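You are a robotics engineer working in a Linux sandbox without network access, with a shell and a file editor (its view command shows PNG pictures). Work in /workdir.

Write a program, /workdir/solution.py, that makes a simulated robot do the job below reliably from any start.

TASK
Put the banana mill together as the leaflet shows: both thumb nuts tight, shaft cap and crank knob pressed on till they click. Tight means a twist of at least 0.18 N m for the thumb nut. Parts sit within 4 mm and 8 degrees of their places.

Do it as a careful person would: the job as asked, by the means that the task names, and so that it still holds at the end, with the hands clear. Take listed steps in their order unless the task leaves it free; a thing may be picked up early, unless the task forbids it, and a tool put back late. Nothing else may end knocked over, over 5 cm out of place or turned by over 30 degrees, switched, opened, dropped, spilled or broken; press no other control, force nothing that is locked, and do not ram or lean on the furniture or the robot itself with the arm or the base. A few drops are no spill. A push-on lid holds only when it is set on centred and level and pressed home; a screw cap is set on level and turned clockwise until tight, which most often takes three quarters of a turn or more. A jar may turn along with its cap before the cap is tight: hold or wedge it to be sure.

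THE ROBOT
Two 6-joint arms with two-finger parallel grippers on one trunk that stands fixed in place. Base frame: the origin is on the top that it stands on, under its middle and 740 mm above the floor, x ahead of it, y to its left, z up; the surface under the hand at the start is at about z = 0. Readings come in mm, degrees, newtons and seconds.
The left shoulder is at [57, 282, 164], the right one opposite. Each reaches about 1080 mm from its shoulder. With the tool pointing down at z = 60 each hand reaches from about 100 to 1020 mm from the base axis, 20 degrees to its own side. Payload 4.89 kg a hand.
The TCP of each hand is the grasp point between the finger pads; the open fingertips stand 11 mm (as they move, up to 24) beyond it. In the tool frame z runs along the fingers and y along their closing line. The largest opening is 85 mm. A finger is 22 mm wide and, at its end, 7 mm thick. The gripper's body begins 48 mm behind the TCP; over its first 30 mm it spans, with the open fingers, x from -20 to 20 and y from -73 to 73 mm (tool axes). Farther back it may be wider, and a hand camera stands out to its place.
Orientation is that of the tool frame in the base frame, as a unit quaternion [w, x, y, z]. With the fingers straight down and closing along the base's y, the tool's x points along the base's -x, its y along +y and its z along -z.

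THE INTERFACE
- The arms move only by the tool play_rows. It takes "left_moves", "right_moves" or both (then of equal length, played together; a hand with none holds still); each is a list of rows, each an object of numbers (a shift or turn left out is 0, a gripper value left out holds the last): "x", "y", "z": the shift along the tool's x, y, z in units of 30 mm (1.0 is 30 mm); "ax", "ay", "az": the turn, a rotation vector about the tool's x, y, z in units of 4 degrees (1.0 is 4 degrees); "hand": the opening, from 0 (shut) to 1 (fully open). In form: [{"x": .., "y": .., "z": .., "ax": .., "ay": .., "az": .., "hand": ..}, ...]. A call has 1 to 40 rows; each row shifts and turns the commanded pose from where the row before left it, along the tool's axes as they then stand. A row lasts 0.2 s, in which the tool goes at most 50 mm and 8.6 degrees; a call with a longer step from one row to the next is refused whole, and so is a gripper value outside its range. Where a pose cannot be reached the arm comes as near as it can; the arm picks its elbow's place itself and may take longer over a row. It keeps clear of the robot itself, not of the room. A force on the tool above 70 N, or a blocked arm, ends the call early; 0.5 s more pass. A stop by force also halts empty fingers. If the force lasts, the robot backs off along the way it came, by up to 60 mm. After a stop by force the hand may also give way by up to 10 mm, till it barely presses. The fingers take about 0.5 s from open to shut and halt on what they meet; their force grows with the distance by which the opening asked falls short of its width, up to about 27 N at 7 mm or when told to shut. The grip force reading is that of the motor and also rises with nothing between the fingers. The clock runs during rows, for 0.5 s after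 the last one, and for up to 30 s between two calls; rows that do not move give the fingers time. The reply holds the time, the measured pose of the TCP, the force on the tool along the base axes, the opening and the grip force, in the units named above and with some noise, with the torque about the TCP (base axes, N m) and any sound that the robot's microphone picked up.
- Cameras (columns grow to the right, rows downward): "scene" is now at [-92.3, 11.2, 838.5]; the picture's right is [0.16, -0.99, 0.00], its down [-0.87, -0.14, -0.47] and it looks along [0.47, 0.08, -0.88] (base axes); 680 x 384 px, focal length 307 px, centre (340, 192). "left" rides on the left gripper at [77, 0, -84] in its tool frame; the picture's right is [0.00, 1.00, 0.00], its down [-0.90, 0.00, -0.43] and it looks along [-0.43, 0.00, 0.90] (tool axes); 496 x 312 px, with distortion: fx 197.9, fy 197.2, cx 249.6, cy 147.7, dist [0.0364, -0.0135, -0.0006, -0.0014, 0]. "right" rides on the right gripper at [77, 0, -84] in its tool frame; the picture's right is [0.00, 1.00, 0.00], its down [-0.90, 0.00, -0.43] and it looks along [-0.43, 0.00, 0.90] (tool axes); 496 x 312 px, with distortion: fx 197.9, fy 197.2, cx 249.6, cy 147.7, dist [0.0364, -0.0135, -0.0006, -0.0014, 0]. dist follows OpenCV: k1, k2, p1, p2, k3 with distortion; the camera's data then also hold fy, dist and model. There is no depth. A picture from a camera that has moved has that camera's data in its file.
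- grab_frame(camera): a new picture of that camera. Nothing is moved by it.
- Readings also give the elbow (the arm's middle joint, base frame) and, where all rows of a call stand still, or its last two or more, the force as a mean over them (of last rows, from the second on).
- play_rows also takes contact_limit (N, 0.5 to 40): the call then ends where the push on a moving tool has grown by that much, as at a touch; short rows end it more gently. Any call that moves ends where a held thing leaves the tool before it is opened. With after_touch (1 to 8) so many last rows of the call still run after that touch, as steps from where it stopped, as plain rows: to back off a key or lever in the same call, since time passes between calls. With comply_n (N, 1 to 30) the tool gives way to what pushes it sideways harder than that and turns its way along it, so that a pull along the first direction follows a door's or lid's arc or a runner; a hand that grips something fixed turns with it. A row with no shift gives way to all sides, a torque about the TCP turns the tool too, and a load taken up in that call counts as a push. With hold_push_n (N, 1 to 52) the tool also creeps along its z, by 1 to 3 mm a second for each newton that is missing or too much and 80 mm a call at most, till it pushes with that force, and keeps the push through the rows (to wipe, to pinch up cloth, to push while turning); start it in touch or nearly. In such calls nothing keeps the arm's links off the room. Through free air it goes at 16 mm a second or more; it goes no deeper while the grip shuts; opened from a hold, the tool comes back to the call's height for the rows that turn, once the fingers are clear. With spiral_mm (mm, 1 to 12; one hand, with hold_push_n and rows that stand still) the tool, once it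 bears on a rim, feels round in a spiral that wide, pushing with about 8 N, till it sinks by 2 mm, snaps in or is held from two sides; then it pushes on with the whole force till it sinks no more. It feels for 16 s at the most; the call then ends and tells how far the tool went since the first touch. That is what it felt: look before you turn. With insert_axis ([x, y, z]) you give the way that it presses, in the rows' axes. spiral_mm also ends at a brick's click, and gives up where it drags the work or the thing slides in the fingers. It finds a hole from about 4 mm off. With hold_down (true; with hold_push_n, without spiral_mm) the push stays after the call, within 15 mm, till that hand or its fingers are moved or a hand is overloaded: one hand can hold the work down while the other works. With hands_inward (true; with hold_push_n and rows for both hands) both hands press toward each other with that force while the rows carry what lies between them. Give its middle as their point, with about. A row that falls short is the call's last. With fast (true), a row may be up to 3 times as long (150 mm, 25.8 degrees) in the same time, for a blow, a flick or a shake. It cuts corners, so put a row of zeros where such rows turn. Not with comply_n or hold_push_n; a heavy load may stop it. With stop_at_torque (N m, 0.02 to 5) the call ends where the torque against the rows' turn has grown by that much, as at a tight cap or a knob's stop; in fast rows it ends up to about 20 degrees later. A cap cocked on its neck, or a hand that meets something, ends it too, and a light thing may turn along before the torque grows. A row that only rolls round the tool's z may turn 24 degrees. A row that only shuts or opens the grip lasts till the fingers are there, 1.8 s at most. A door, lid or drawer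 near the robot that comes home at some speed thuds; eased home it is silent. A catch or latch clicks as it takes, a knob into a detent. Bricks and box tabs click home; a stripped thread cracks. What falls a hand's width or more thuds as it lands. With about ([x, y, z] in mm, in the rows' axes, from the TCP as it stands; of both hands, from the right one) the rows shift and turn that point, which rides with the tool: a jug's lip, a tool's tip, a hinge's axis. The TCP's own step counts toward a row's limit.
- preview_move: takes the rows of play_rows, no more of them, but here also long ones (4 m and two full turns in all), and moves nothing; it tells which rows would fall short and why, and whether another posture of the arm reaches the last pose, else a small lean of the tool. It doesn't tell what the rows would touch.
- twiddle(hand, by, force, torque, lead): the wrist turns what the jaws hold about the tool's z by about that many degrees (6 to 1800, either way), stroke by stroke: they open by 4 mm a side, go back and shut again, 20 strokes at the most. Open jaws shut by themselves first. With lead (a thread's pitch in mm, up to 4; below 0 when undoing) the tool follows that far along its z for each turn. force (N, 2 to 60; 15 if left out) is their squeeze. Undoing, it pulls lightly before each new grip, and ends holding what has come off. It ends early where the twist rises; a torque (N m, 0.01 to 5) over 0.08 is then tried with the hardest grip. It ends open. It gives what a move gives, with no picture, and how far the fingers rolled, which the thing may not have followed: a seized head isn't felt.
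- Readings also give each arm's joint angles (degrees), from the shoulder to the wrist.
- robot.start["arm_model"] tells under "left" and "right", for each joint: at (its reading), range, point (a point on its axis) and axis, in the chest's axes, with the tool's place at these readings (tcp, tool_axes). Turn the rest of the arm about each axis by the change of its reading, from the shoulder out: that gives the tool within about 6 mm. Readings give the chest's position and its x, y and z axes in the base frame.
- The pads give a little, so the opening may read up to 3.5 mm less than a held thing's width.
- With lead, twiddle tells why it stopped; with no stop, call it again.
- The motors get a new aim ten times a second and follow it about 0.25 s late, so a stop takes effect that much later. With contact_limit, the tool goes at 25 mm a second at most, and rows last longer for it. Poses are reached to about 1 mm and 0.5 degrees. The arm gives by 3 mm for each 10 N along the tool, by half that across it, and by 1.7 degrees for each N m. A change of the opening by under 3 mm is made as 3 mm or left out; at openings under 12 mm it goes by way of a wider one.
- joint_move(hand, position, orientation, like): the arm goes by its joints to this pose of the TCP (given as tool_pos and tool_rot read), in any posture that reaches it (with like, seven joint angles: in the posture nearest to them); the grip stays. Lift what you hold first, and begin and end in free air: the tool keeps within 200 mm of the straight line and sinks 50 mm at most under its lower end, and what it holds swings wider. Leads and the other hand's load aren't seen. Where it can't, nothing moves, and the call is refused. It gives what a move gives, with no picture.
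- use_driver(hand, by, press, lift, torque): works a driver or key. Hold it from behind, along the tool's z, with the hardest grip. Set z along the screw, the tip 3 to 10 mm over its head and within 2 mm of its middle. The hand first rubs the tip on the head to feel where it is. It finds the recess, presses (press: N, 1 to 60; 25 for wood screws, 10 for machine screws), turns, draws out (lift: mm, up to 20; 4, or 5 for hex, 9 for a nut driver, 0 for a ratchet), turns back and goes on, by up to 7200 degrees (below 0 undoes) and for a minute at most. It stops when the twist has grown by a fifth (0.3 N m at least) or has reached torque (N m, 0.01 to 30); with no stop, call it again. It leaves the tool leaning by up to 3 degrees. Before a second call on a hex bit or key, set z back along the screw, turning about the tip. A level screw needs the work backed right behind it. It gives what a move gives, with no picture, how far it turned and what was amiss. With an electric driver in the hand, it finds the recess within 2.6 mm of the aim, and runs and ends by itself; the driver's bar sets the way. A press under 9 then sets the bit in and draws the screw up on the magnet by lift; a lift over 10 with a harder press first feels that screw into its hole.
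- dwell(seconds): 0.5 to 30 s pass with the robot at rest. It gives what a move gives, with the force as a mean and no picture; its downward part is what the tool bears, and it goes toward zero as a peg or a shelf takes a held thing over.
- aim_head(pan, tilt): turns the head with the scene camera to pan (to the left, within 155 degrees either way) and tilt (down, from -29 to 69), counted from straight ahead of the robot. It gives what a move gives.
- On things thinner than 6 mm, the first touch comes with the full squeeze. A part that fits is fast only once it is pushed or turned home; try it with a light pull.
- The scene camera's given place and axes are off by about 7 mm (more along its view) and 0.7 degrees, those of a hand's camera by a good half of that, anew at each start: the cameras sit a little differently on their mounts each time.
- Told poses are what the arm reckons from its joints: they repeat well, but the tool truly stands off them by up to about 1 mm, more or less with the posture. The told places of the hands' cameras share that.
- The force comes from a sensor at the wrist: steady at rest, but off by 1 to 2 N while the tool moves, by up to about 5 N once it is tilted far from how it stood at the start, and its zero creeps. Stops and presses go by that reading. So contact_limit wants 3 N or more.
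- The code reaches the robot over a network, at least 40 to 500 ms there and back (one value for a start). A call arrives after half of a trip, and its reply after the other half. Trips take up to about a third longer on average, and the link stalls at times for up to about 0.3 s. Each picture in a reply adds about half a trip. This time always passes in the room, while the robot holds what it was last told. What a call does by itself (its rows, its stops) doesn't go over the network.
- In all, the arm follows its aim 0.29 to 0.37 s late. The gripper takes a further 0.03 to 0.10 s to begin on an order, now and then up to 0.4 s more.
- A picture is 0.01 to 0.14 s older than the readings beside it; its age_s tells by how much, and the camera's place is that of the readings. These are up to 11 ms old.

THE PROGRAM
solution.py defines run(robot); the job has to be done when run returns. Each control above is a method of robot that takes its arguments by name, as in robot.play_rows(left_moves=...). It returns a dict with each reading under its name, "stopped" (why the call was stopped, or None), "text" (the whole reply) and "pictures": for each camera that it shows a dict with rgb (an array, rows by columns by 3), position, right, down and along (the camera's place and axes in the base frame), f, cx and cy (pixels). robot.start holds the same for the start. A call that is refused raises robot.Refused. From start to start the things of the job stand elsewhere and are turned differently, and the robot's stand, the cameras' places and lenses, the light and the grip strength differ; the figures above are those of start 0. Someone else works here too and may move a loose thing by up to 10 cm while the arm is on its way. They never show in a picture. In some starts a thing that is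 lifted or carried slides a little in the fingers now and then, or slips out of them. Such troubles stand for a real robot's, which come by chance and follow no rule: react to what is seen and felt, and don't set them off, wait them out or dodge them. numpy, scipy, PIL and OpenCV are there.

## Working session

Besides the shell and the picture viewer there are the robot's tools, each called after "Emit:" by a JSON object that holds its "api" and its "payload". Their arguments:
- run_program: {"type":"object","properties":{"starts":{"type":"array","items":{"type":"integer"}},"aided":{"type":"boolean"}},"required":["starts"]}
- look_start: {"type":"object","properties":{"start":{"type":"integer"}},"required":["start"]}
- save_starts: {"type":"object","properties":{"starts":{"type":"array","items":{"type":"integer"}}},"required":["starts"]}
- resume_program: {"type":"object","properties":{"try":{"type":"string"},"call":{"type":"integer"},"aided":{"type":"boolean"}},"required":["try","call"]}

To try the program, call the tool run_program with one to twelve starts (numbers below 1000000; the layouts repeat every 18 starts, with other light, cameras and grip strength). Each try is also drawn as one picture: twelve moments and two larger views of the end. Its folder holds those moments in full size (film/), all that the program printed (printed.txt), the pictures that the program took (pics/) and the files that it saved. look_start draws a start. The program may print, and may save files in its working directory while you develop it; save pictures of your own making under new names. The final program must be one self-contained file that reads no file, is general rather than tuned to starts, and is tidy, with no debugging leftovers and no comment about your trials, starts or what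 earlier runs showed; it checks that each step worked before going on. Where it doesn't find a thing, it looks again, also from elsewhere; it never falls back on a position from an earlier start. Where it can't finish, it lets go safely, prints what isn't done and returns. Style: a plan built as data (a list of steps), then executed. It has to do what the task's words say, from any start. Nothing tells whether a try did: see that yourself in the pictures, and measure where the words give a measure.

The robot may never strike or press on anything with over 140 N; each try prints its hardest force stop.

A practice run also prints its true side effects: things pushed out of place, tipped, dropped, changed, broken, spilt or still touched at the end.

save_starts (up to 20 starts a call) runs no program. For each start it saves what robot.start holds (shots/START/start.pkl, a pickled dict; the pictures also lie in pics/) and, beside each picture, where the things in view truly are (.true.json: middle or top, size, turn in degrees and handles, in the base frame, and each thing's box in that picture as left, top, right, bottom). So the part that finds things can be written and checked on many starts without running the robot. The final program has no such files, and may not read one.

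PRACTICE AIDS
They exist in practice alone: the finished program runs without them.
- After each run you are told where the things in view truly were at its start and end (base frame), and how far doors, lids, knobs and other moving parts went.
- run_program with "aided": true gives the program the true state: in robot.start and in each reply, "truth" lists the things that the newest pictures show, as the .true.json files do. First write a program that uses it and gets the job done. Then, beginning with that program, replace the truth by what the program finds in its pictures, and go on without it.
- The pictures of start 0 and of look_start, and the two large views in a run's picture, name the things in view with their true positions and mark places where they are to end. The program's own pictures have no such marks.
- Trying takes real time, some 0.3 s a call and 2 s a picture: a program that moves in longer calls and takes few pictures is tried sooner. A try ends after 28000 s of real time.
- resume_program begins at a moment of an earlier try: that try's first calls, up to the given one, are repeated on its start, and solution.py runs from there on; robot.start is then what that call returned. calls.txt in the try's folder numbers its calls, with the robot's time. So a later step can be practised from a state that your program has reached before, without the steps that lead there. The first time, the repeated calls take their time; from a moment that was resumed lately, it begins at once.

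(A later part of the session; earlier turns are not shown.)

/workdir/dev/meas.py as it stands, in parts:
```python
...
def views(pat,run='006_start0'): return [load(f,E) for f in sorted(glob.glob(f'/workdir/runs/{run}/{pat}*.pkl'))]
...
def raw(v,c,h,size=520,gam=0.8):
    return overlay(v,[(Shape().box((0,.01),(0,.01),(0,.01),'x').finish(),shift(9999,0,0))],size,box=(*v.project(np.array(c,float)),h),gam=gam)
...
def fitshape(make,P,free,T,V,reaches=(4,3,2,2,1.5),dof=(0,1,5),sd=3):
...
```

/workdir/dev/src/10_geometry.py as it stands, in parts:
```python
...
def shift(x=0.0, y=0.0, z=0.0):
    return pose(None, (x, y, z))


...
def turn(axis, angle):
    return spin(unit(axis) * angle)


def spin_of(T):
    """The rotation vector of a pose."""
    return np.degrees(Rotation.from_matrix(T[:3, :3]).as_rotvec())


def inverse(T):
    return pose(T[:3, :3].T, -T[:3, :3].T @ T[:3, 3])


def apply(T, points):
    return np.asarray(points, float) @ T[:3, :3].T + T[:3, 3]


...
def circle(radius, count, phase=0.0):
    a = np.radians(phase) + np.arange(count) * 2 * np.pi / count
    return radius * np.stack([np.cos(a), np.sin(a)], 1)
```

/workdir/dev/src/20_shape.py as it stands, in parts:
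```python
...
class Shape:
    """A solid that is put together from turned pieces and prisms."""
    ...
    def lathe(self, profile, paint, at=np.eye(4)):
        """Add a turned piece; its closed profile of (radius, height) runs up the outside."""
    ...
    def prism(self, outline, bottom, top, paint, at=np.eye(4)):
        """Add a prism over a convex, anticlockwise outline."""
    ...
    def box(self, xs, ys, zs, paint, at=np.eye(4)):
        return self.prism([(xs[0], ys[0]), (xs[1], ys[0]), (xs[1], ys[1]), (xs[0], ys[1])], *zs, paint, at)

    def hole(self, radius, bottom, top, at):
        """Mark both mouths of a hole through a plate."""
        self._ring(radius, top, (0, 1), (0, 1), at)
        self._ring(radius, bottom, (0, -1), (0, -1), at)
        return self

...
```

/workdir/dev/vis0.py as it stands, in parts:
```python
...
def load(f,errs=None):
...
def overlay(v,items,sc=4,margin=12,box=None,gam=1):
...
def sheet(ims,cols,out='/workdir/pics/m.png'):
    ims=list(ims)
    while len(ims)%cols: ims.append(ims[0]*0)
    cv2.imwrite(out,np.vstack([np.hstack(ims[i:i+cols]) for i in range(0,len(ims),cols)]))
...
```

View /workdir/pics/m.png

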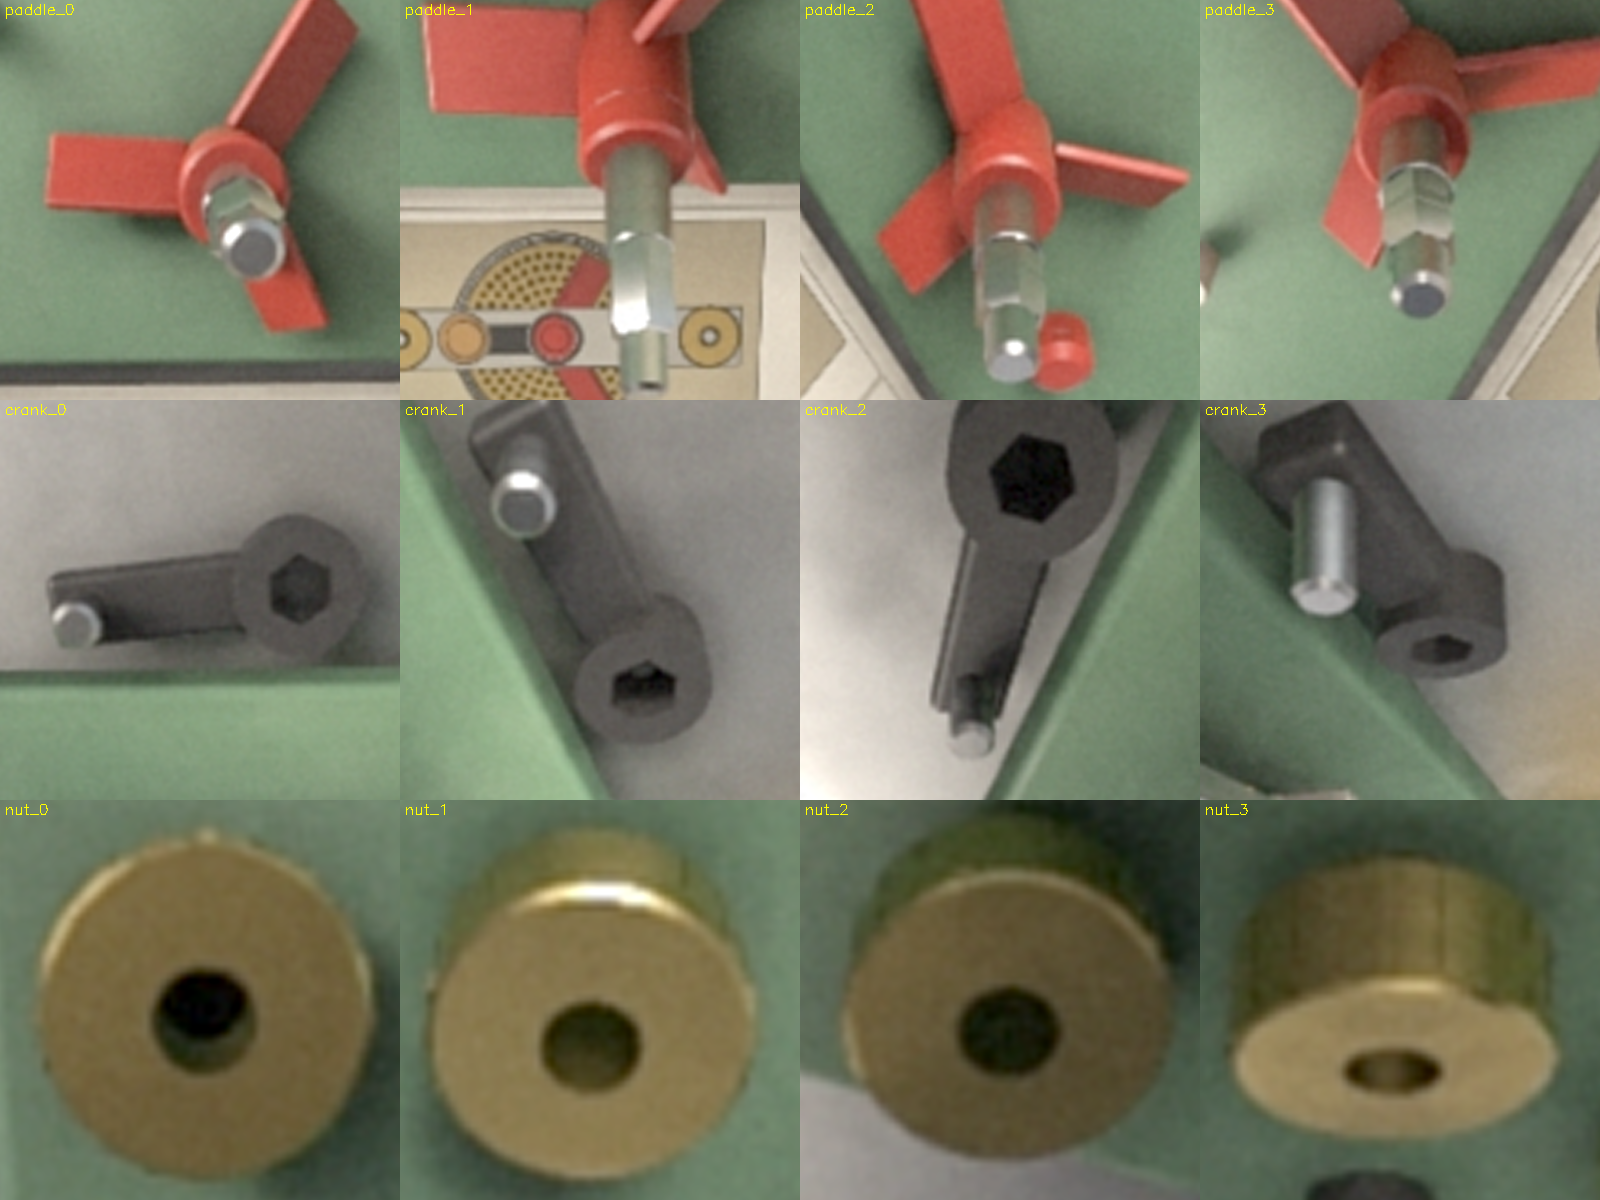

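View /workdir/pics/m2.png

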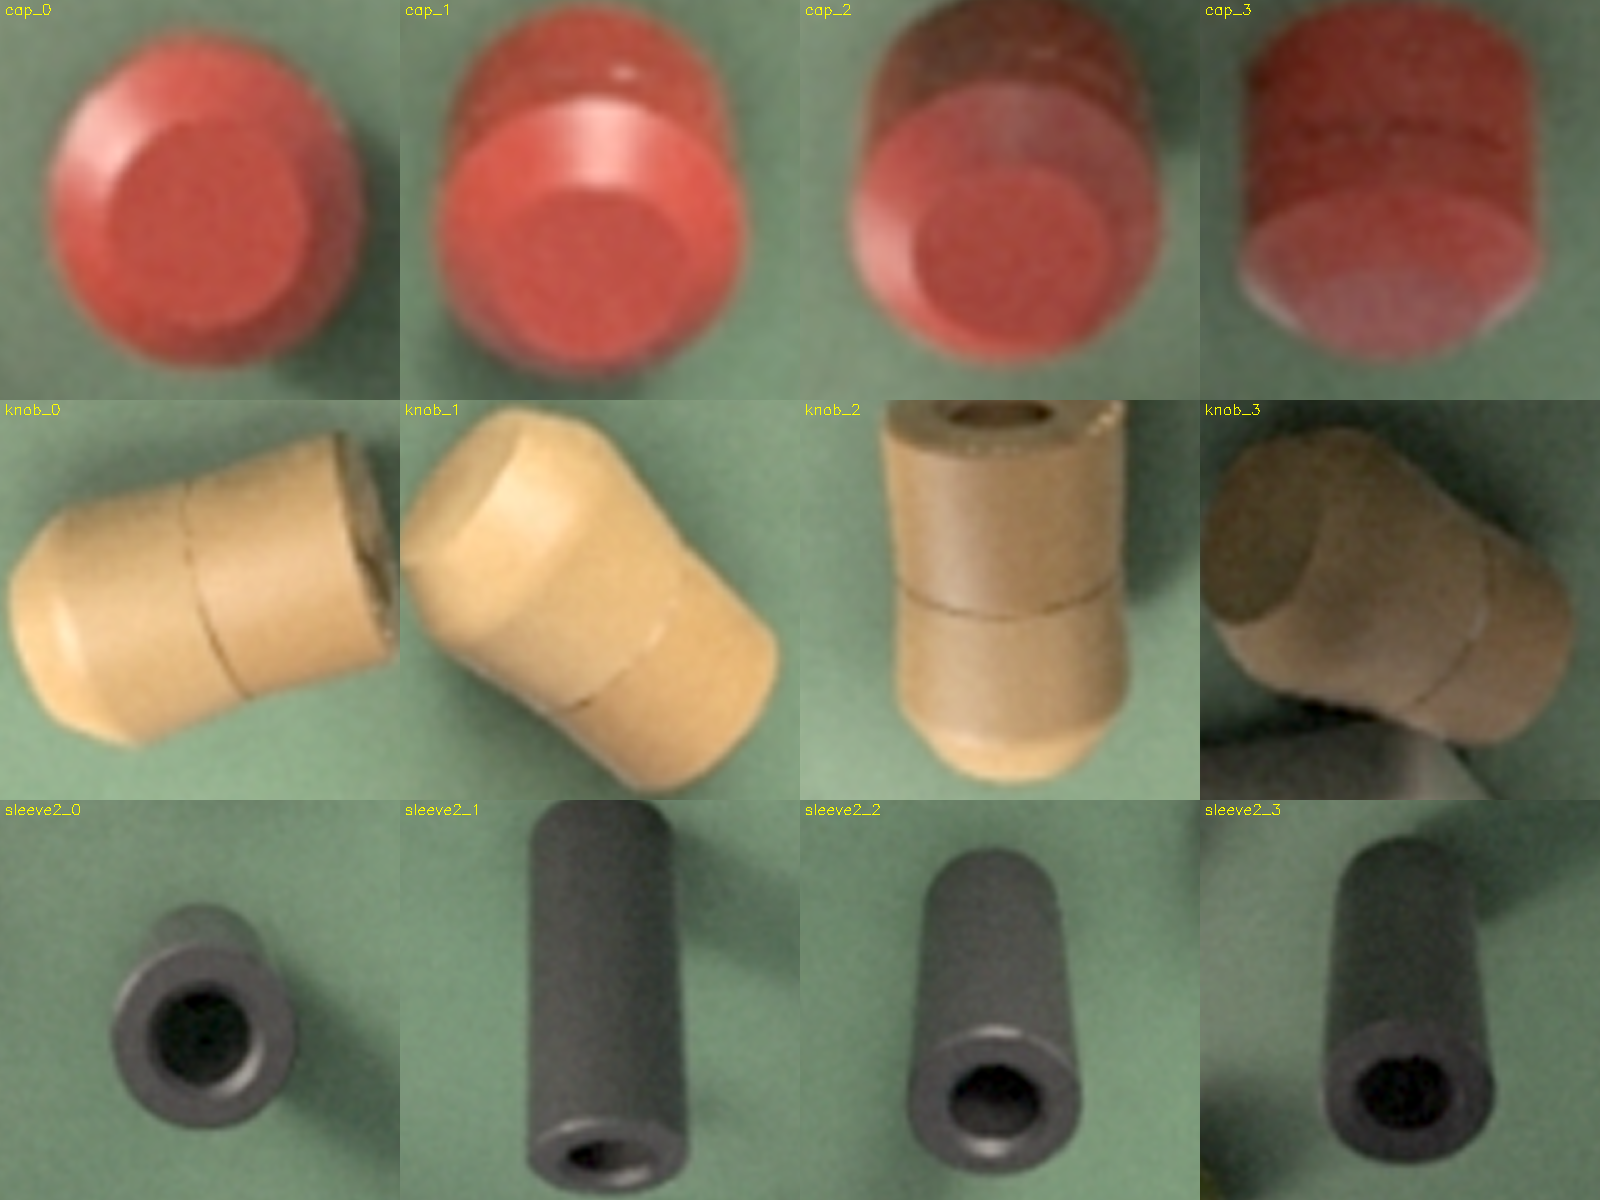

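```bash
cd /workdir/dev; cat > t1.py <<'EOF'
exec(open('meas.py').read())
ims=[]
def paddle(rh,zh,L,w,zc,ang,rs,z1,rx,z2,rt,ph,H):
    s = Shape().lathe([(7, 0), (rh, 0), (rh, zh), (0, zh), (0, 22), (7, 22)], 'red')
    for side in (0, 120, 240):
        s.box((9.5, L), (-1.2, 1.2), (-w, w), 'red', turn(Z, side) @ shift(z=zc) @ turn(X, ang))
    s.lathe([(0, zh), (rs, zh), (rs, z1), (0, z1)], 'steel')
    s.prism(circle(rx, 6,ph), z1, z2, 'steel')
    return s.lathe([(0, z2), (rt, z2), (rt, H-1), (rt-1, H), (0, H)], 'steel')
V=views('paddle_')
for ang in (45,-45):
  for yaw in (-93,):
    P=dict(rh=10,zh=30,L=39,w=9,zc=8,ang=ang,rs=5.5,z1=52,rx=5.7,z2=65,rt=4,ph=30,H=74)
    s,T=fitshape(paddle,P,list(P),shift(492,14,16)@turn(Z,yaw)@shift(-6.5),V,reaches=(8,6,4,3,2,2))
    ims+=[overlay(v,[(s,T)],400,gam=0.7,margin=4) for v in V]
def crank(rh,zh,rx,L,w,za0,za1,px,rp,H):
    s = Shape().lathe([(0, 0), (rh, 0), (rh, zh), (0, zh)], 'black')
    s.prism(circle(rx,6,30),zh-.01,zh+.01,'black')
    s.box((10, L), (-w, w), (za0, za1), 'black')
    return s.lathe([(0, za1), (rp, za1), (rp, H-1), (rp-1, H), (0, H)], 'steel', shift(px))
V=views('crank_')
P=dict(rh=12.5,zh=12,rx=6.3,L=45.5,w=7,za0=0,za1=8,px=39,rp=4,H=24)
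s,T=fitshape(crank,P,list(P),shift(195,77,0)@turn(Z,-84)@shift(-16.5),V,reaches=(8,6,4,3,2,2))
ims+=[overlay(v,[(s,T)],400,gam=0.7,margin=4) for v in V]
sheet(ims,4)
EOF
python3 t1.py
```

```text
{'rh': 10.59, 'zh': 28.27, 'L': 38.79, 'w': 8.73, 'zc': 6.53, 'ang': 131.2, 'rs': 5.91, 'z1': 46.6, 'rx': 5.89, 'z2': 64.21, 'rt': 3.99, 'ph': 31.8, 'H': 73.31} [492.68  20.56  16.  ] -93.0 0.38
{'rh': 10.59, 'zh': 28.28, 'L': 38.75, 'w': 8.73, 'zc': 6.56, 'ang': -48.81, 'rs': 5.92, 'z1': 46.67, 'rx': 5.89, 'z2': 64.16, 'rt': 3.98, 'ph': 31.82, 'H': 73.31} [492.68  20.56  16.  ] -93.0 0.38
{'rh': 12.12, 'zh': 12.17, 'rx': 6.35, 'L': 47.12, 'w': 7.22, 'za0': 1.61, 'za1': 1.68, 'px': 40.3, 'rp': 4.01, 'H': 23.4} [193.42  95.57   0.  ] -83.6 0.48
```

View /workdir/pics/m.png

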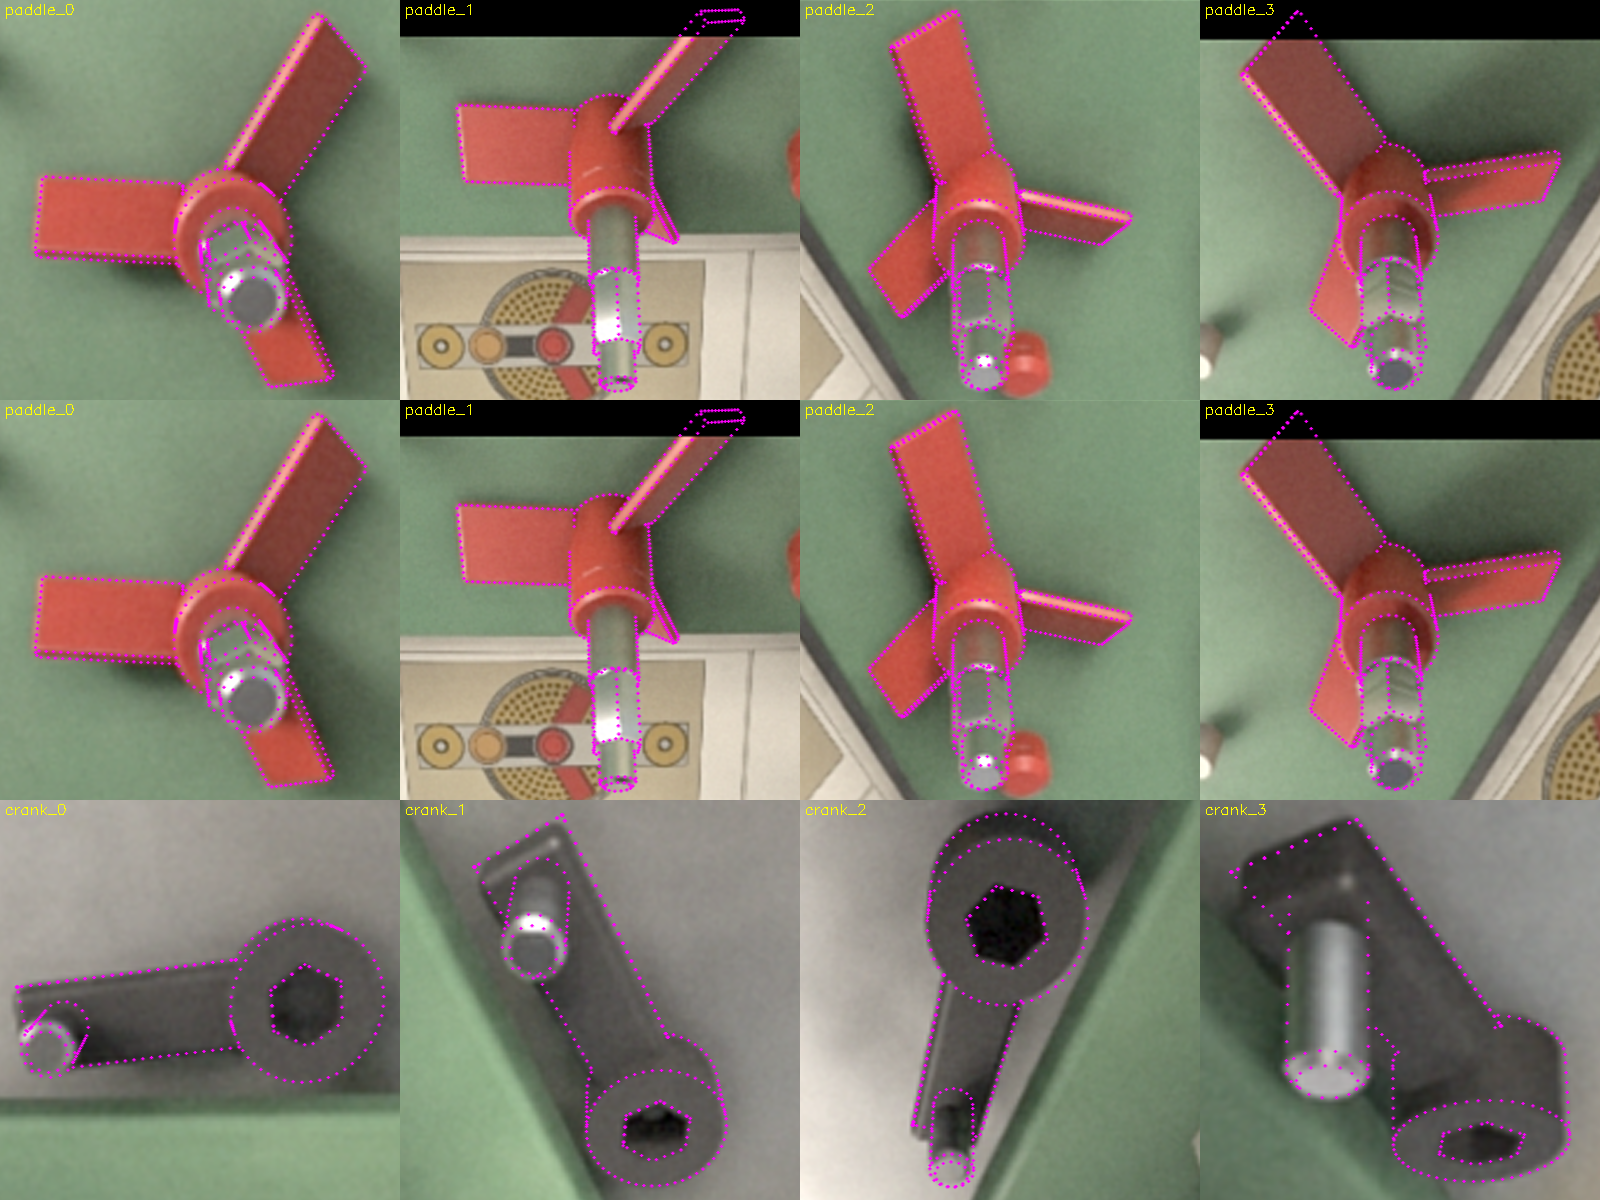

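```bash
cd /workdir/dev; cat > t1.py <<'EOF'
exec(open('meas.py').read())
ims=[]
def go(make,P,T,V,dof=(0,1),free=None,n=4,reaches=(5,4,3,2,2)):
    s,T=fitshape(make,P,free or list(P),T,V,dof=dof,reaches=reaches)
    l=[overlay(v,[(s,T)],260,gam=0.7,margin=4) for v in V[:n]]
    ims.extend(l+[l[0]*0]*(n-len(l)))
go(lambda r,rb,zb,R,H:Shape().lathe([(r,0),(rb,0),(rb,zb),(R,zb),(R,H),(r,H)],'b'),dict(r=4.2,rb=9,zb=4,R=13.2,H=15),shift(386,-259,16),views('nut_'))
go(lambda R,z,rt,H:Shape().lathe([(0,0),(R,0),(R,z),(rt,H),(0,H)],'b'),dict(R=9.5,z=13,rt=6,H=16),shift(497,80,16),views('cap_'))
go(lambda r,r0,z1,r1,z2,r2,rt,H:Shape().lathe([(r,0),(r0,0),(r1,z1),(r2,z2),(rt,H),(0,H),(0,14),(r,14)],'b'),dict(r=4.2,r0=10,z1=15,r1=9.7,z2=27,r2=11.5,rt=7,H=32),shift(315,-10,27)@turn(Z,113+90)@turn(Y,87)@shift(z=-16) if 0 else shift(315,-10,27)@turn(Z,113)@turn(Y,87)@shift(z=-16),views('knob_'),dof=(0,1,3,4),reaches=(10,8,6,4,3,2,2))
go(lambda r,R,H:Shape().lathe([(r,0),(R,0),(R,H),(r,H)],'b'),dict(r=5,R=9,H=43),shift(410,-200,16),views('sleeve2_'))
go(lambda R,t,rp,z,rt,H:Shape().lathe([(0,0),(R,0),(R,t),(rp,t),(rp,z),(rt,H),(0,H)],'b'),dict(R=41.5,t=3,rp=6,z=22.5,rt=4.5,H=24),shift(292,480,16),views('sieve_')+views('sieve','004_start0'))
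go(lambda L,w,t,r0,r1,hx:Shape(2).box((-L, L), (-w, w), (0, t), 'steel').hole(r0, 0, t, shift()).hole(r1, 0, t, shift(hx)).hole(r1, 0, t, shift(-hx)),dict(L=82,w=13,t=8,r0=6.6,r1=5,hx=68),shift(260,120,26)@turn(Z,-90),views('bridge_'),dof=(0,1,5))
go(lambda r0,R,H,r:Shape(2).lathe([(0, 0), (r0, 0), (R, H), (r, H), (r0-2.5, 3), (0, 3)], 'yellow'),dict(r0=26,R=28,H=40,r=25.5),shift(175,304,0),views('cup','004_start0')+views('bridge_2'))
sheet(ims,8//2*1+0 if 0 else 4)
im=cv2.imread('/workdir/pics/m.png'); h=260*4
im=np.hstack([im[:h],np.vstack([im[h:],0*im[:260]])]); cv2.imwrite('/workdir/pics/m.png',im)
EOF
python3 t1.py
```

```text
{'r': 4.23, 'rb': 8.73, 'zb': 3.55, 'R': 13.45, 'H': 14.04} [ 386.74 -258.41   16.  ] 0.0 0.38
{'R': 9.47, 'z': 12.36, 'rt': 6.03, 'H': 15.61} [497.61  80.42  16.  ] 0.0 0.45
{'r': 8.2, 'r0': 8.24, 'z1': 4.87, 'r1': 11.08, 'z2': 32.04, 'r2': 9.59, 'rt': 9.72, 'H': 32.02} [322.73 -23.85  26.16] -66.0 0.48
{'r': 4.49, 'R': 8.88, 'H': 41.53} [ 410.73 -199.55   16.  ] 0.0 0.46
{'R': 41.18, 't': 3.39, 'rp': 6.04, 'z': 22.41, 'rt': 4.51, 'H': 25.06} [292.48 480.03  16.  ] 0.0 0.36
{'L': 82.39, 'w': 12.97, 't': 8.29, 'r0': 6.52, 'r1': 4.57, 'hx': 68.5} [260.28 119.69  26.  ] -90.3 0.51
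{'r0': 27.44, 'R': 26.34, 'H': 41.91, 'r': 26.2} [175.56 305.08   0.  ] 0.0 0.34
```

View /workdir/pics/m.png

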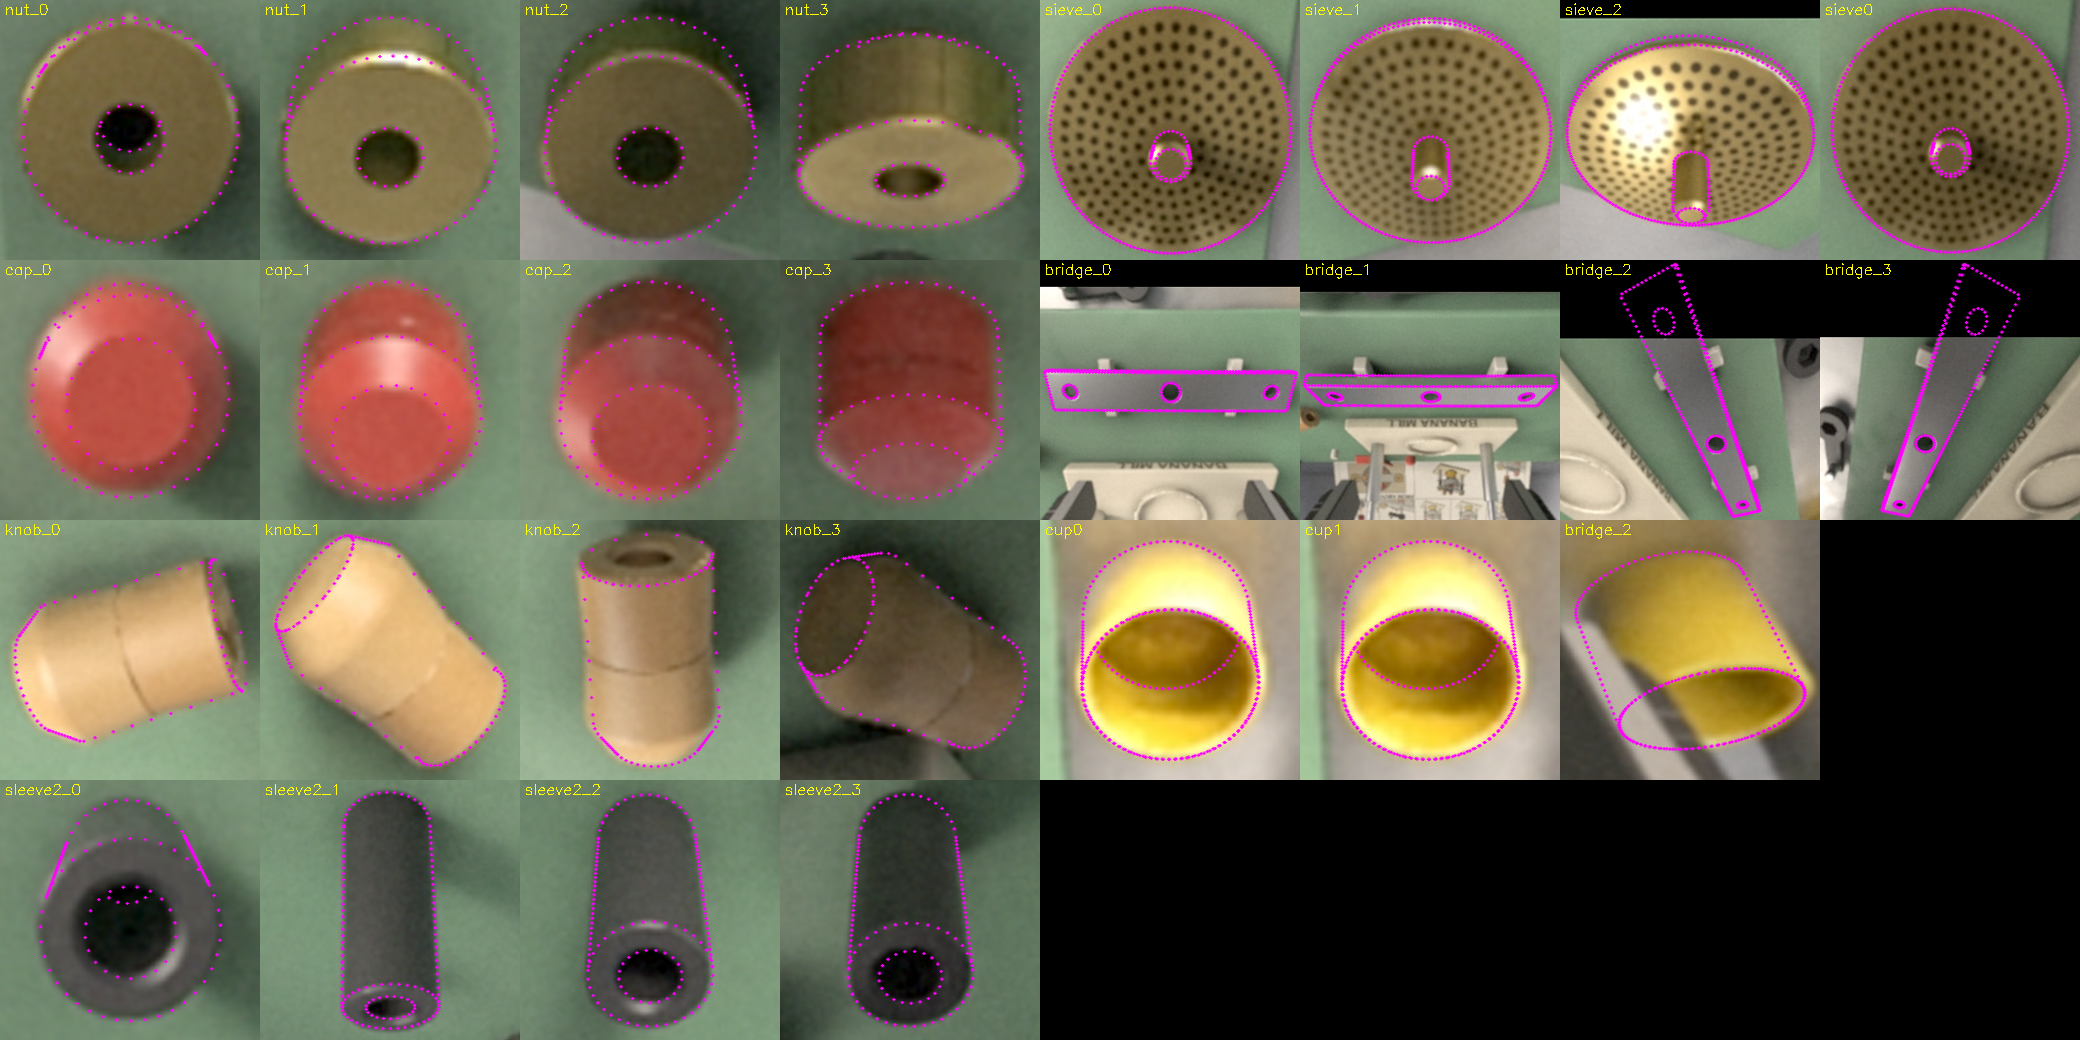

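```bash
cd /workdir/dev; cat > t1.py <<'EOF'
exec(open('meas.py').read())
ims=[]
V=views('knob_')
P=dict(r=4.2,r0=10,z1=15,r1=9.7,z2=27,r2=11.5,rt=7,H=32)
s,T=fitshape(lambda r,r0,z1,r1,z2,r2,rt,H:Shape().lathe([(r,0),(r0,0),(r1,z1),(r2,z2),(rt,H),(0,H),(0,14),(r,14)],'b'),P,list(P),shift(315,-10,26)@turn(Z,113)@turn(Y,87)@shift(z=-16)@shift(z=16)@turn(Y,186)@shift(z=-16),V,dof=(0,1,2,3,4),reaches=(6,4,3,2,2))
print(T[:3,2])
ims+=[overlay(v,[(s,T)],400,gam=0.7,margin=4) for v in V]
V=views('cal_')
for n in ('cal_l00','cal_l08','cal_l10','cal_l12','cal_r00','cal_r08','cal_r10','cal_r12'):
    v=[u for u in V if u.name==n][0]; w=v.state[v.cam+'_width']; T=v.tools[v.cam]
    ims.append(raw(v,apply(T,[0,-(w/2+3)*(w>30),0]),56,400,0.5))
sheet(ims,4)
EOF
python3 t1.py
```

```text
{'r': 4.02, 'r0': 9.75, 'z1': 15.32, 'r1': 10.22, 'z2': 26.35, 'r2': 11.42, 'rt': 7.91, 'H': 32.19} [309.92   5.33  25.22] 113.0 0.45
[ 0.39 -0.92  0.06]
```

View /workdir/pics/m.png

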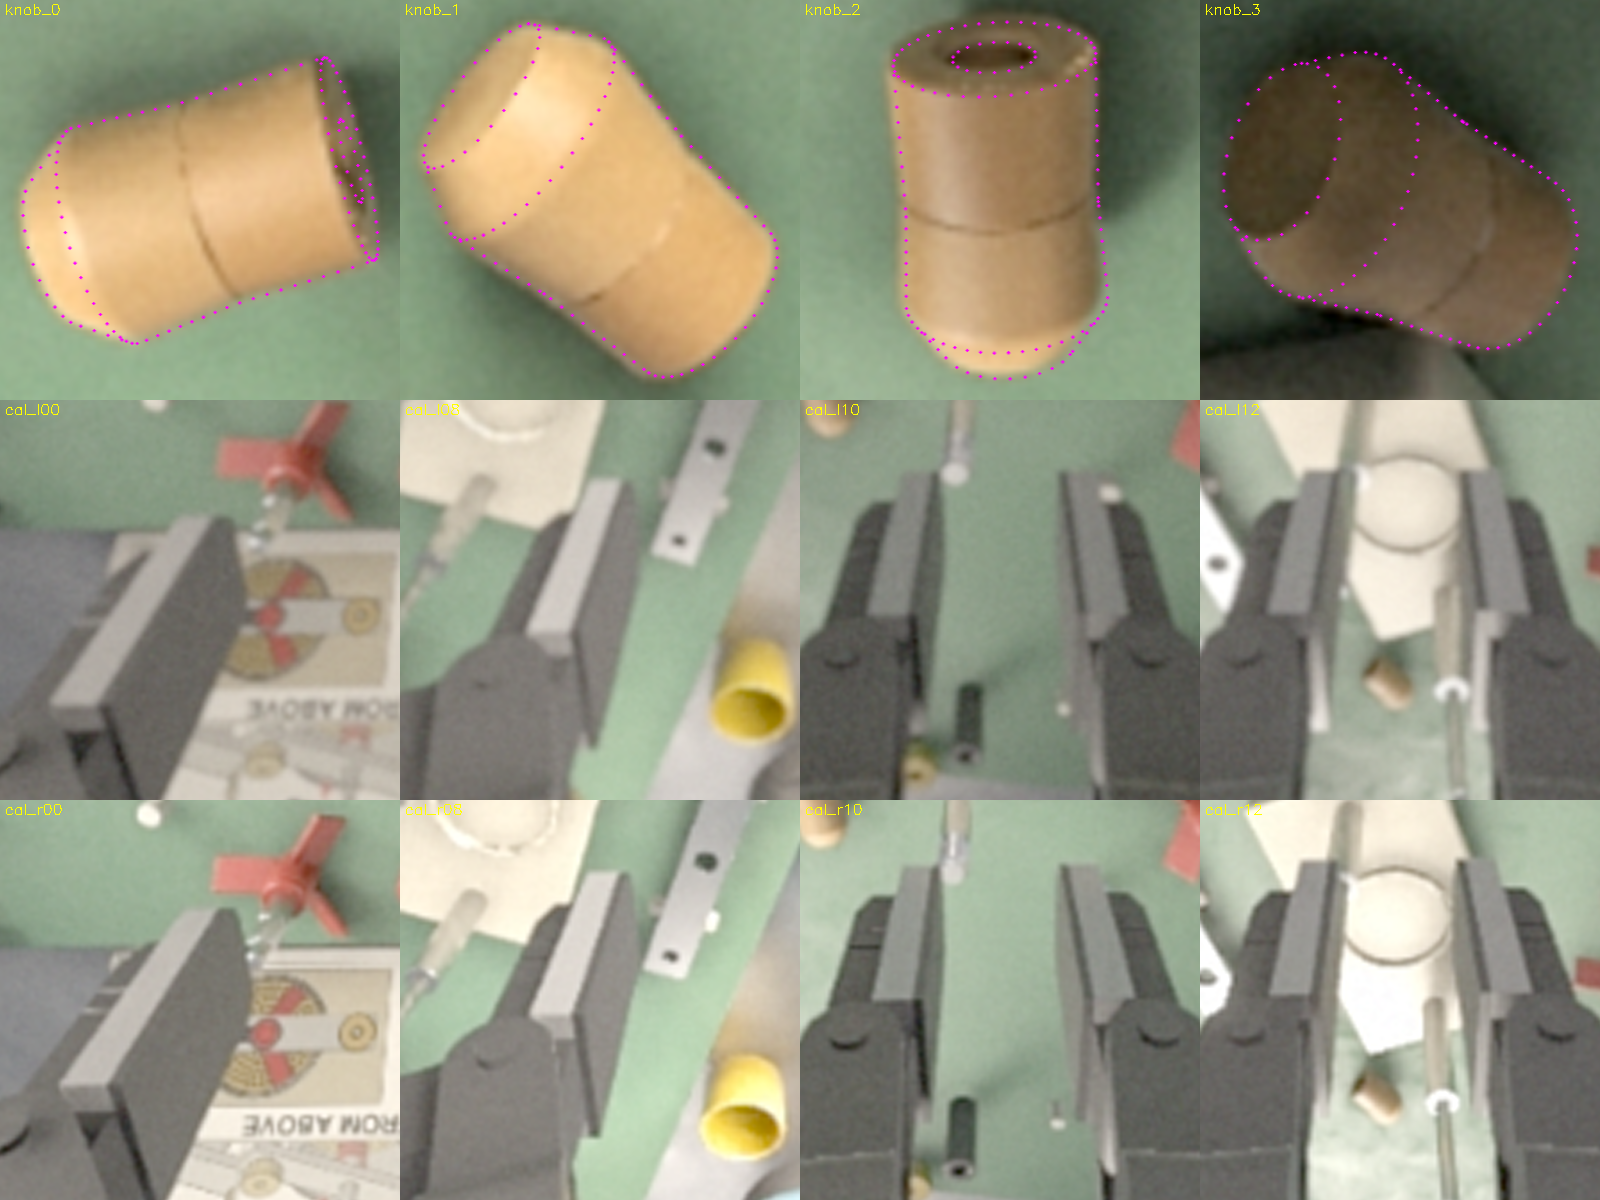

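```bash
cd /workdir/dev; cat > t1.py <<'EOF'
exec(open('meas.py').read())
V=views('')
for cam in ('left','right'):
    U=[v for v in V if v.cam==cam]
    Ms=[inverse(v.tools[v.cam])@v.told for v in U]
    P=np.array([M[:3,3] for M in Ms]); A=np.concatenate([np.hstack([np.eye(3),v.tools[cam][:3,:3].T]) for v in U])
    x=np.linalg.lstsq(A,P.ravel(),rcond=None)[0]; print(cam,P.std(0),x,(A@x-P.ravel()).reshape(-1,3).std(0))
    Q=np.array([spin_of(M@inverse(Ms[0])) for M in Ms]); x=np.linalg.lstsq(A,Q.ravel(),rcond=None)[0]; print(Q.std(0),x,(A@x-Q.ravel()).reshape(-1,3).std(0))
    for v,p,q in list(zip(U,P,Q))[:24]: print(v.name,p,q,v.state[cam+'_joint angles'], v.tools[cam][:3,3])
d=pickle.load(open('/workdir/runs/006_start0/cal_l00.pkl','rb')); print({k:v for k,v in d['pic'].items() if k!='rgb'})
EOF
python3 t1.py
```

```text
left [0.3  0.29 0.23] [ 76.88  -0.04 -84.51   0.32   0.14   0.72] [0.18 0.17 0.18]
[0.06 0.07 0.04] [-0.04 -0.03 -0.13 -0.04  0.07 -0.11] [0.05 0.04 0.04]
bridge_0 [ 76.7    0.18 -85.3 ] [0. 0. 0.] [30.4, -4.8, 0.0, 134.9, 130.2, 89.9, 30.5] [306.3 119.6  93. ]
bridge_1 [ 76.24   0.3  -84.82] [ 0.05  0.09 -0.05] [60.3, 1.6, 0.0, 153.2, 181.4, 127.8, 51.0] [247.9 120.  108. ]
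bridge_2 [ 76.53  -0.17 -84.78] [ 0.01 -0.   -0.02] [43.8, -4.5, 0.0, 132.4, 119.6, 108.3, 115.1] [266.8 141.5 105.4]
bridge_3 [ 76.9    0.42 -84.88] [ 0.1  -0.11 -0.02] [27.3, -15.5, 0.0, 148.3, 147.9, 76.5, -41.0] [267.5  98.5 105.8]
cal_l00 [ 76.5   0.2 -85.1] [ 0.   -0.01 -0.02] [25.3, -8.0, 0.0, 113.4, 105.4, 90.0, 25.3] [381.3 119.9 238.7]
cal_l01 [ 76.7   0.  -85.3] [-0.02  0.05 -0.03] [43.9, 6.6, 0.0, 90.4, 97.0, 90.0, 43.9] [354.9 -49.2 296.1]
cal_l02 [ 76.6   -0.37 -85.4 ] [-0.08  0.03 -0.  ] [-0.7, -27.9, 0.0, 118.1, 90.2, 89.9, -0.7] [354.9 289.3 296.1]
cal_l03 [ 76.06   0.1  -85.05] [ 0.07  0.08 -0.12] [46.2, -16.7, 0.0, 142.3, 151.5, 114.4, 40.6] [300.3 120.6 188.1]
cal_l04 [ 77.    -0.1  -85.25] [-0.09  0.    0.01] [19.4, 7.1, 0.0, 98.3, 81.9, 81.9, 17.6] [406.6 119.8 221.9]
cal_l05 [ 76.67   0.06 -85.1 ] [-0.03  0.09  0.01] [28.9, 0.4, 0.0, 127.8, 131.8, 99.4, 68.6] [387.7 131.3 115.3]
cal_l06 [ 76.56  -0.39 -85.3 ] [-0.14 -0.02 -0.04] [18.8, -12.5, 0.0, 117.5, 105.1, 90.0, 98.6] [383.1 168.4 235.5]
cal_l08 [ 76.39  -0.31 -85.73] [-0.01  0.07 -0.09] [47.0, -3.8, 0.0, 102.6, 98.6, 90.1, 157.0] [274.8  -6.8 286.2]
cal_l09 [ 76.55   0.31 -85.05] [ 0.13 -0.02 -0.03] [24.6, -1.6, 0.0, 131.6, 139.6, 87.3, -15.1] [387.7 109.7 114.9]
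cal_l10 [ 76.74   0.31 -85.2 ] [ 0.   -0.08  0.03] [30.8, -2.8, 0.0, 109.3, 106.6, 90.1, -49.3] [382.9  72.1 235.1]
cal_l12 [ 77.43   0.41 -85.21] [ 0.04 -0.16 -0.03] [3.2, -15.2, 0.0, 113.9, 98.6, 90.1, -106.8] [427.8 265.9 272.6]
hopper_0 [ 76.3   -0.06 -85.4 ] [ 0.02  0.09 -0.05] [-13.0, -0.4, 0.0, 127.4, 127.0, 90.2, -13.0] [489.3 382.5 111. ]
hopper_1 [ 76.47  -0.1  -85.02] [-0.06  0.09  0.02] [-6.3, -6.8, 0.0, 136.7, 139.2, 108.0, 62.2] [450.3 403.4 123.4]
hopper_2 [ 76.62   0.35 -85.05] [ 0.03 -0.03 -0.03] [-24.7, -11.2, 0.0, 136.6, 123.6, 69.9, -94.9] [450.3 360.4 123.7]
hopper_3 [ 76.03  -0.54 -84.77] [-0.06  0.04 -0.01] [16.0, 4.3, 0.0, 139.4, 148.4, 139.7, 83.5] [436.  365.1 124.6]
sieve_0 [ 76.5    0.05 -85.4 ] [ 0.01  0.08 -0.1 ] [-39.4, -18.2, 0.0, 150.5, 132.3, 90.0, -39.4] [343.7 479.6  61.8]
sieve_1 [ 76.36  -0.46 -84.87] [-0.08 -0.01  0.04] [-39.1, -44.1, 0.0, 157.4, 130.4, 100.1, 29.7] [296.2 494.3 116.4]
sieve_2 [ 76.52  -0.3  -85.09] [ 0.01 -0.03 -0.  ] [-14.9, -12.7, 0.0, 149.2, 124.3, 128.5, 109.3] [281.8 496.3  88.2]
right [0.5  0.56 0.26] [ 76.82   0.04 -84.58   0.59   0.62  -0.41] [0.18 0.2  0.16]
[0.08 0.06 0.05] [-0.05 -0.05 -0.01 -0.04  0.09 -0.03] [0.04 0.04 0.04]
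cal_r00 [ 76.3   0.6 -84.2] [0. 0. 0.] [47.0, 18.2, 0.0, 84.7, 102.9, 90.0, 46.9] [381.9 120.7 238.4]
cal_r01 [ 76.3    0.77 -84.1 ] [ 0.07  0.   -0.01] [35.0, -4.7, 0.0, 101.9, 97.3, 90.0, 35.0] [355.2 -49.1 296.5]
cal_r04 [ 76.28   0.81 -84.5 ] [0.03 0.08 0.06] [39.3, 29.3, 0.0, 69.4, 78.8, 74.4, 36.5] [406.7 120.4 222.2]
cal_r05 [ 76.13  -0.11 -83.85] [-0.06 -0.04 -0.07] [47.8, 22.6, 0.0, 101.6, 134.4, 91.3, 7.8] [387.1 131.5 115.3]
cal_r06 [ 76.35  -0.7  -84.03] [-0.18 -0.01  0.01] [49.7, 23.9, 0.0, 77.1, 101.3, 90.1, -30.3] [383.  168.6 235.6]
cal_r08 [ 76.4   -0.88 -84.26] [-0.22 -0.03  0.01] [45.8, -5.8, 0.0, 104.4, 98.9, 89.9, -64.1] [274.9  -6.6 286.1]
cal_r09 [ 76.83   1.14 -84.12] [ 0.08  0.05 -0.01] [49.7, 24.5, 0.0, 95.7, 120.4, 99.9, 89.8] [387.8 109.4 115.4]
cal_r10 [ 76.99   0.98 -84.32] [ 0.05 -0.05  0.09] [43.6, 12.8, 0.0, 92.2, 105.0, 90.1, 123.7] [382.9  71.7 235.4]
cal_r12 [ 77.68   0.43 -83.82] [ 0.02 -0.11  0.02] [51.8, 40.3, 0.0, 45.8, 86.2, 89.8, 161.8] [427.4 265.8 272.7]
cap_0 [ 76.46   0.59 -84.21] [-0.08  0.07  0.07] [34.6, 36.6, 0.0, 84.9, 121.7, 90.1, 34.6] [550.7  80.6  58.4]
cap_1 [ 76.17  -0.64 -83.95] [-0.17 -0.06  0.02] [34.9, 30.6, 0.0, 100.3, 147.4, 78.7, -33.2] [510.2 115.9  73.8]
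cap_2 [ 77.05   0.9  -84.57] [ 0.03 -0.04  0.02] [40.9, 34.0, 0.0, 86.9, 113.5, 108.6, 112.0] [509.6  44.   74.1]
cap_3 [ 76.48  -0.   -83.74] [0.01 0.05 0.06] [26.1, 32.1, 0.0, 120.1, 192.8, 58.0, -31.8] [500.2  87.5  87. ]
crank_0 [ 76.2   0.5 -83.8] [0.01 0.01 0.05] [55.0, 16.7, 0.0, 115.5, 132.3, 90.0, 55.1] [244.   76.7  65.6]
crank_1 [ 75.95  -0.09 -84.09] [-0.09  0.09  0.07] [58.8, 16.9, 0.0, 126.4, 163.0, 86.3, -10.5] [208.3 113.2  62. ]
crank_2 [ 77.42   0.6  -84.33] [ 0.11 -0.05  0.01] [63.3, 18.9, 0.0, 111.2, 116.2, 104.4, 135.1] [208.7  40.9  61.8]
crank_3 [ 76.75  -0.21 -83.7 ] [-0.07  0.01  0.06] [54.0, 27.0, 0.0, 145.4, 221.4, 77.8, -10.3] [198.1  84.4  74.3]
knob_0 [ 76.75   0.71 -83.9 ] [ 0.05 -0.01 -0.02] [58.1, 19.3, 0.0, 134.9, 182.2, 126.9, 48.4] [328.6  -9.6  88.6]
knob_1 [ 76.33  -0.27 -83.76] [-0.03  0.02  0.08] [39.2, 10.8, 0.0, 130.8, 158.9, 80.0, -28.9] [328.1  26.4  77. ]
knob_2 [ 77.6    0.76 -84.  ] [ 0.07 -0.07 -0.01] [46.9, 13.6, 0.0, 117.4, 121.5, 107.8, 118.4] [328.  -45.6  76.6]
knob_3 [ 76.75  -0.13 -83.65] [-0.13  0.02  0.12] [26.0, 18.9, 0.0, 151.3, 210.8, 58.0, -31.7] [317.5  -2.6  89.6]
nut_0 [ 76.     0.57 -84.1 ] [-0.02  0.06 -0.01] [4.1, 3.3, 0.0, 134.3, 137.6, 89.9, 4.0] [ 438.4 -258.2   57. ]
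nut_1 [ 76.17  -0.26 -84.13] [-0.07  0.07 -0.05] [-2.9, -7.1, 0.0, 146.0, 144.8, 70.7, -71.9] [ 399.1 -223.    73.8]
nut_2 [ 77.45   0.61 -84.7 ] [ 0.04 -0.05 -0.07] [12.0, -2.0, 0.0, 140.3, 141.2, 109.7, 81.3] [ 398.9 -294.7   73.6]
{'position': array([304.8, 120.1, 323.8]), 'right': array([ 0.,  1., -0.]), 'down': array([ 0.9 , -0.  ,  0.43]), 'along': array([ 0.43, -0.  , -0.9 ]), 'f': 197.9, 'cx': 249.6, 'cy': 147.7, 'fy': 197.2, 'dist': array([ 0.04, -0.01, -0.  , -0.  ,  0.  ]), 'model': 'radial', 'age_s': 0.029}
```

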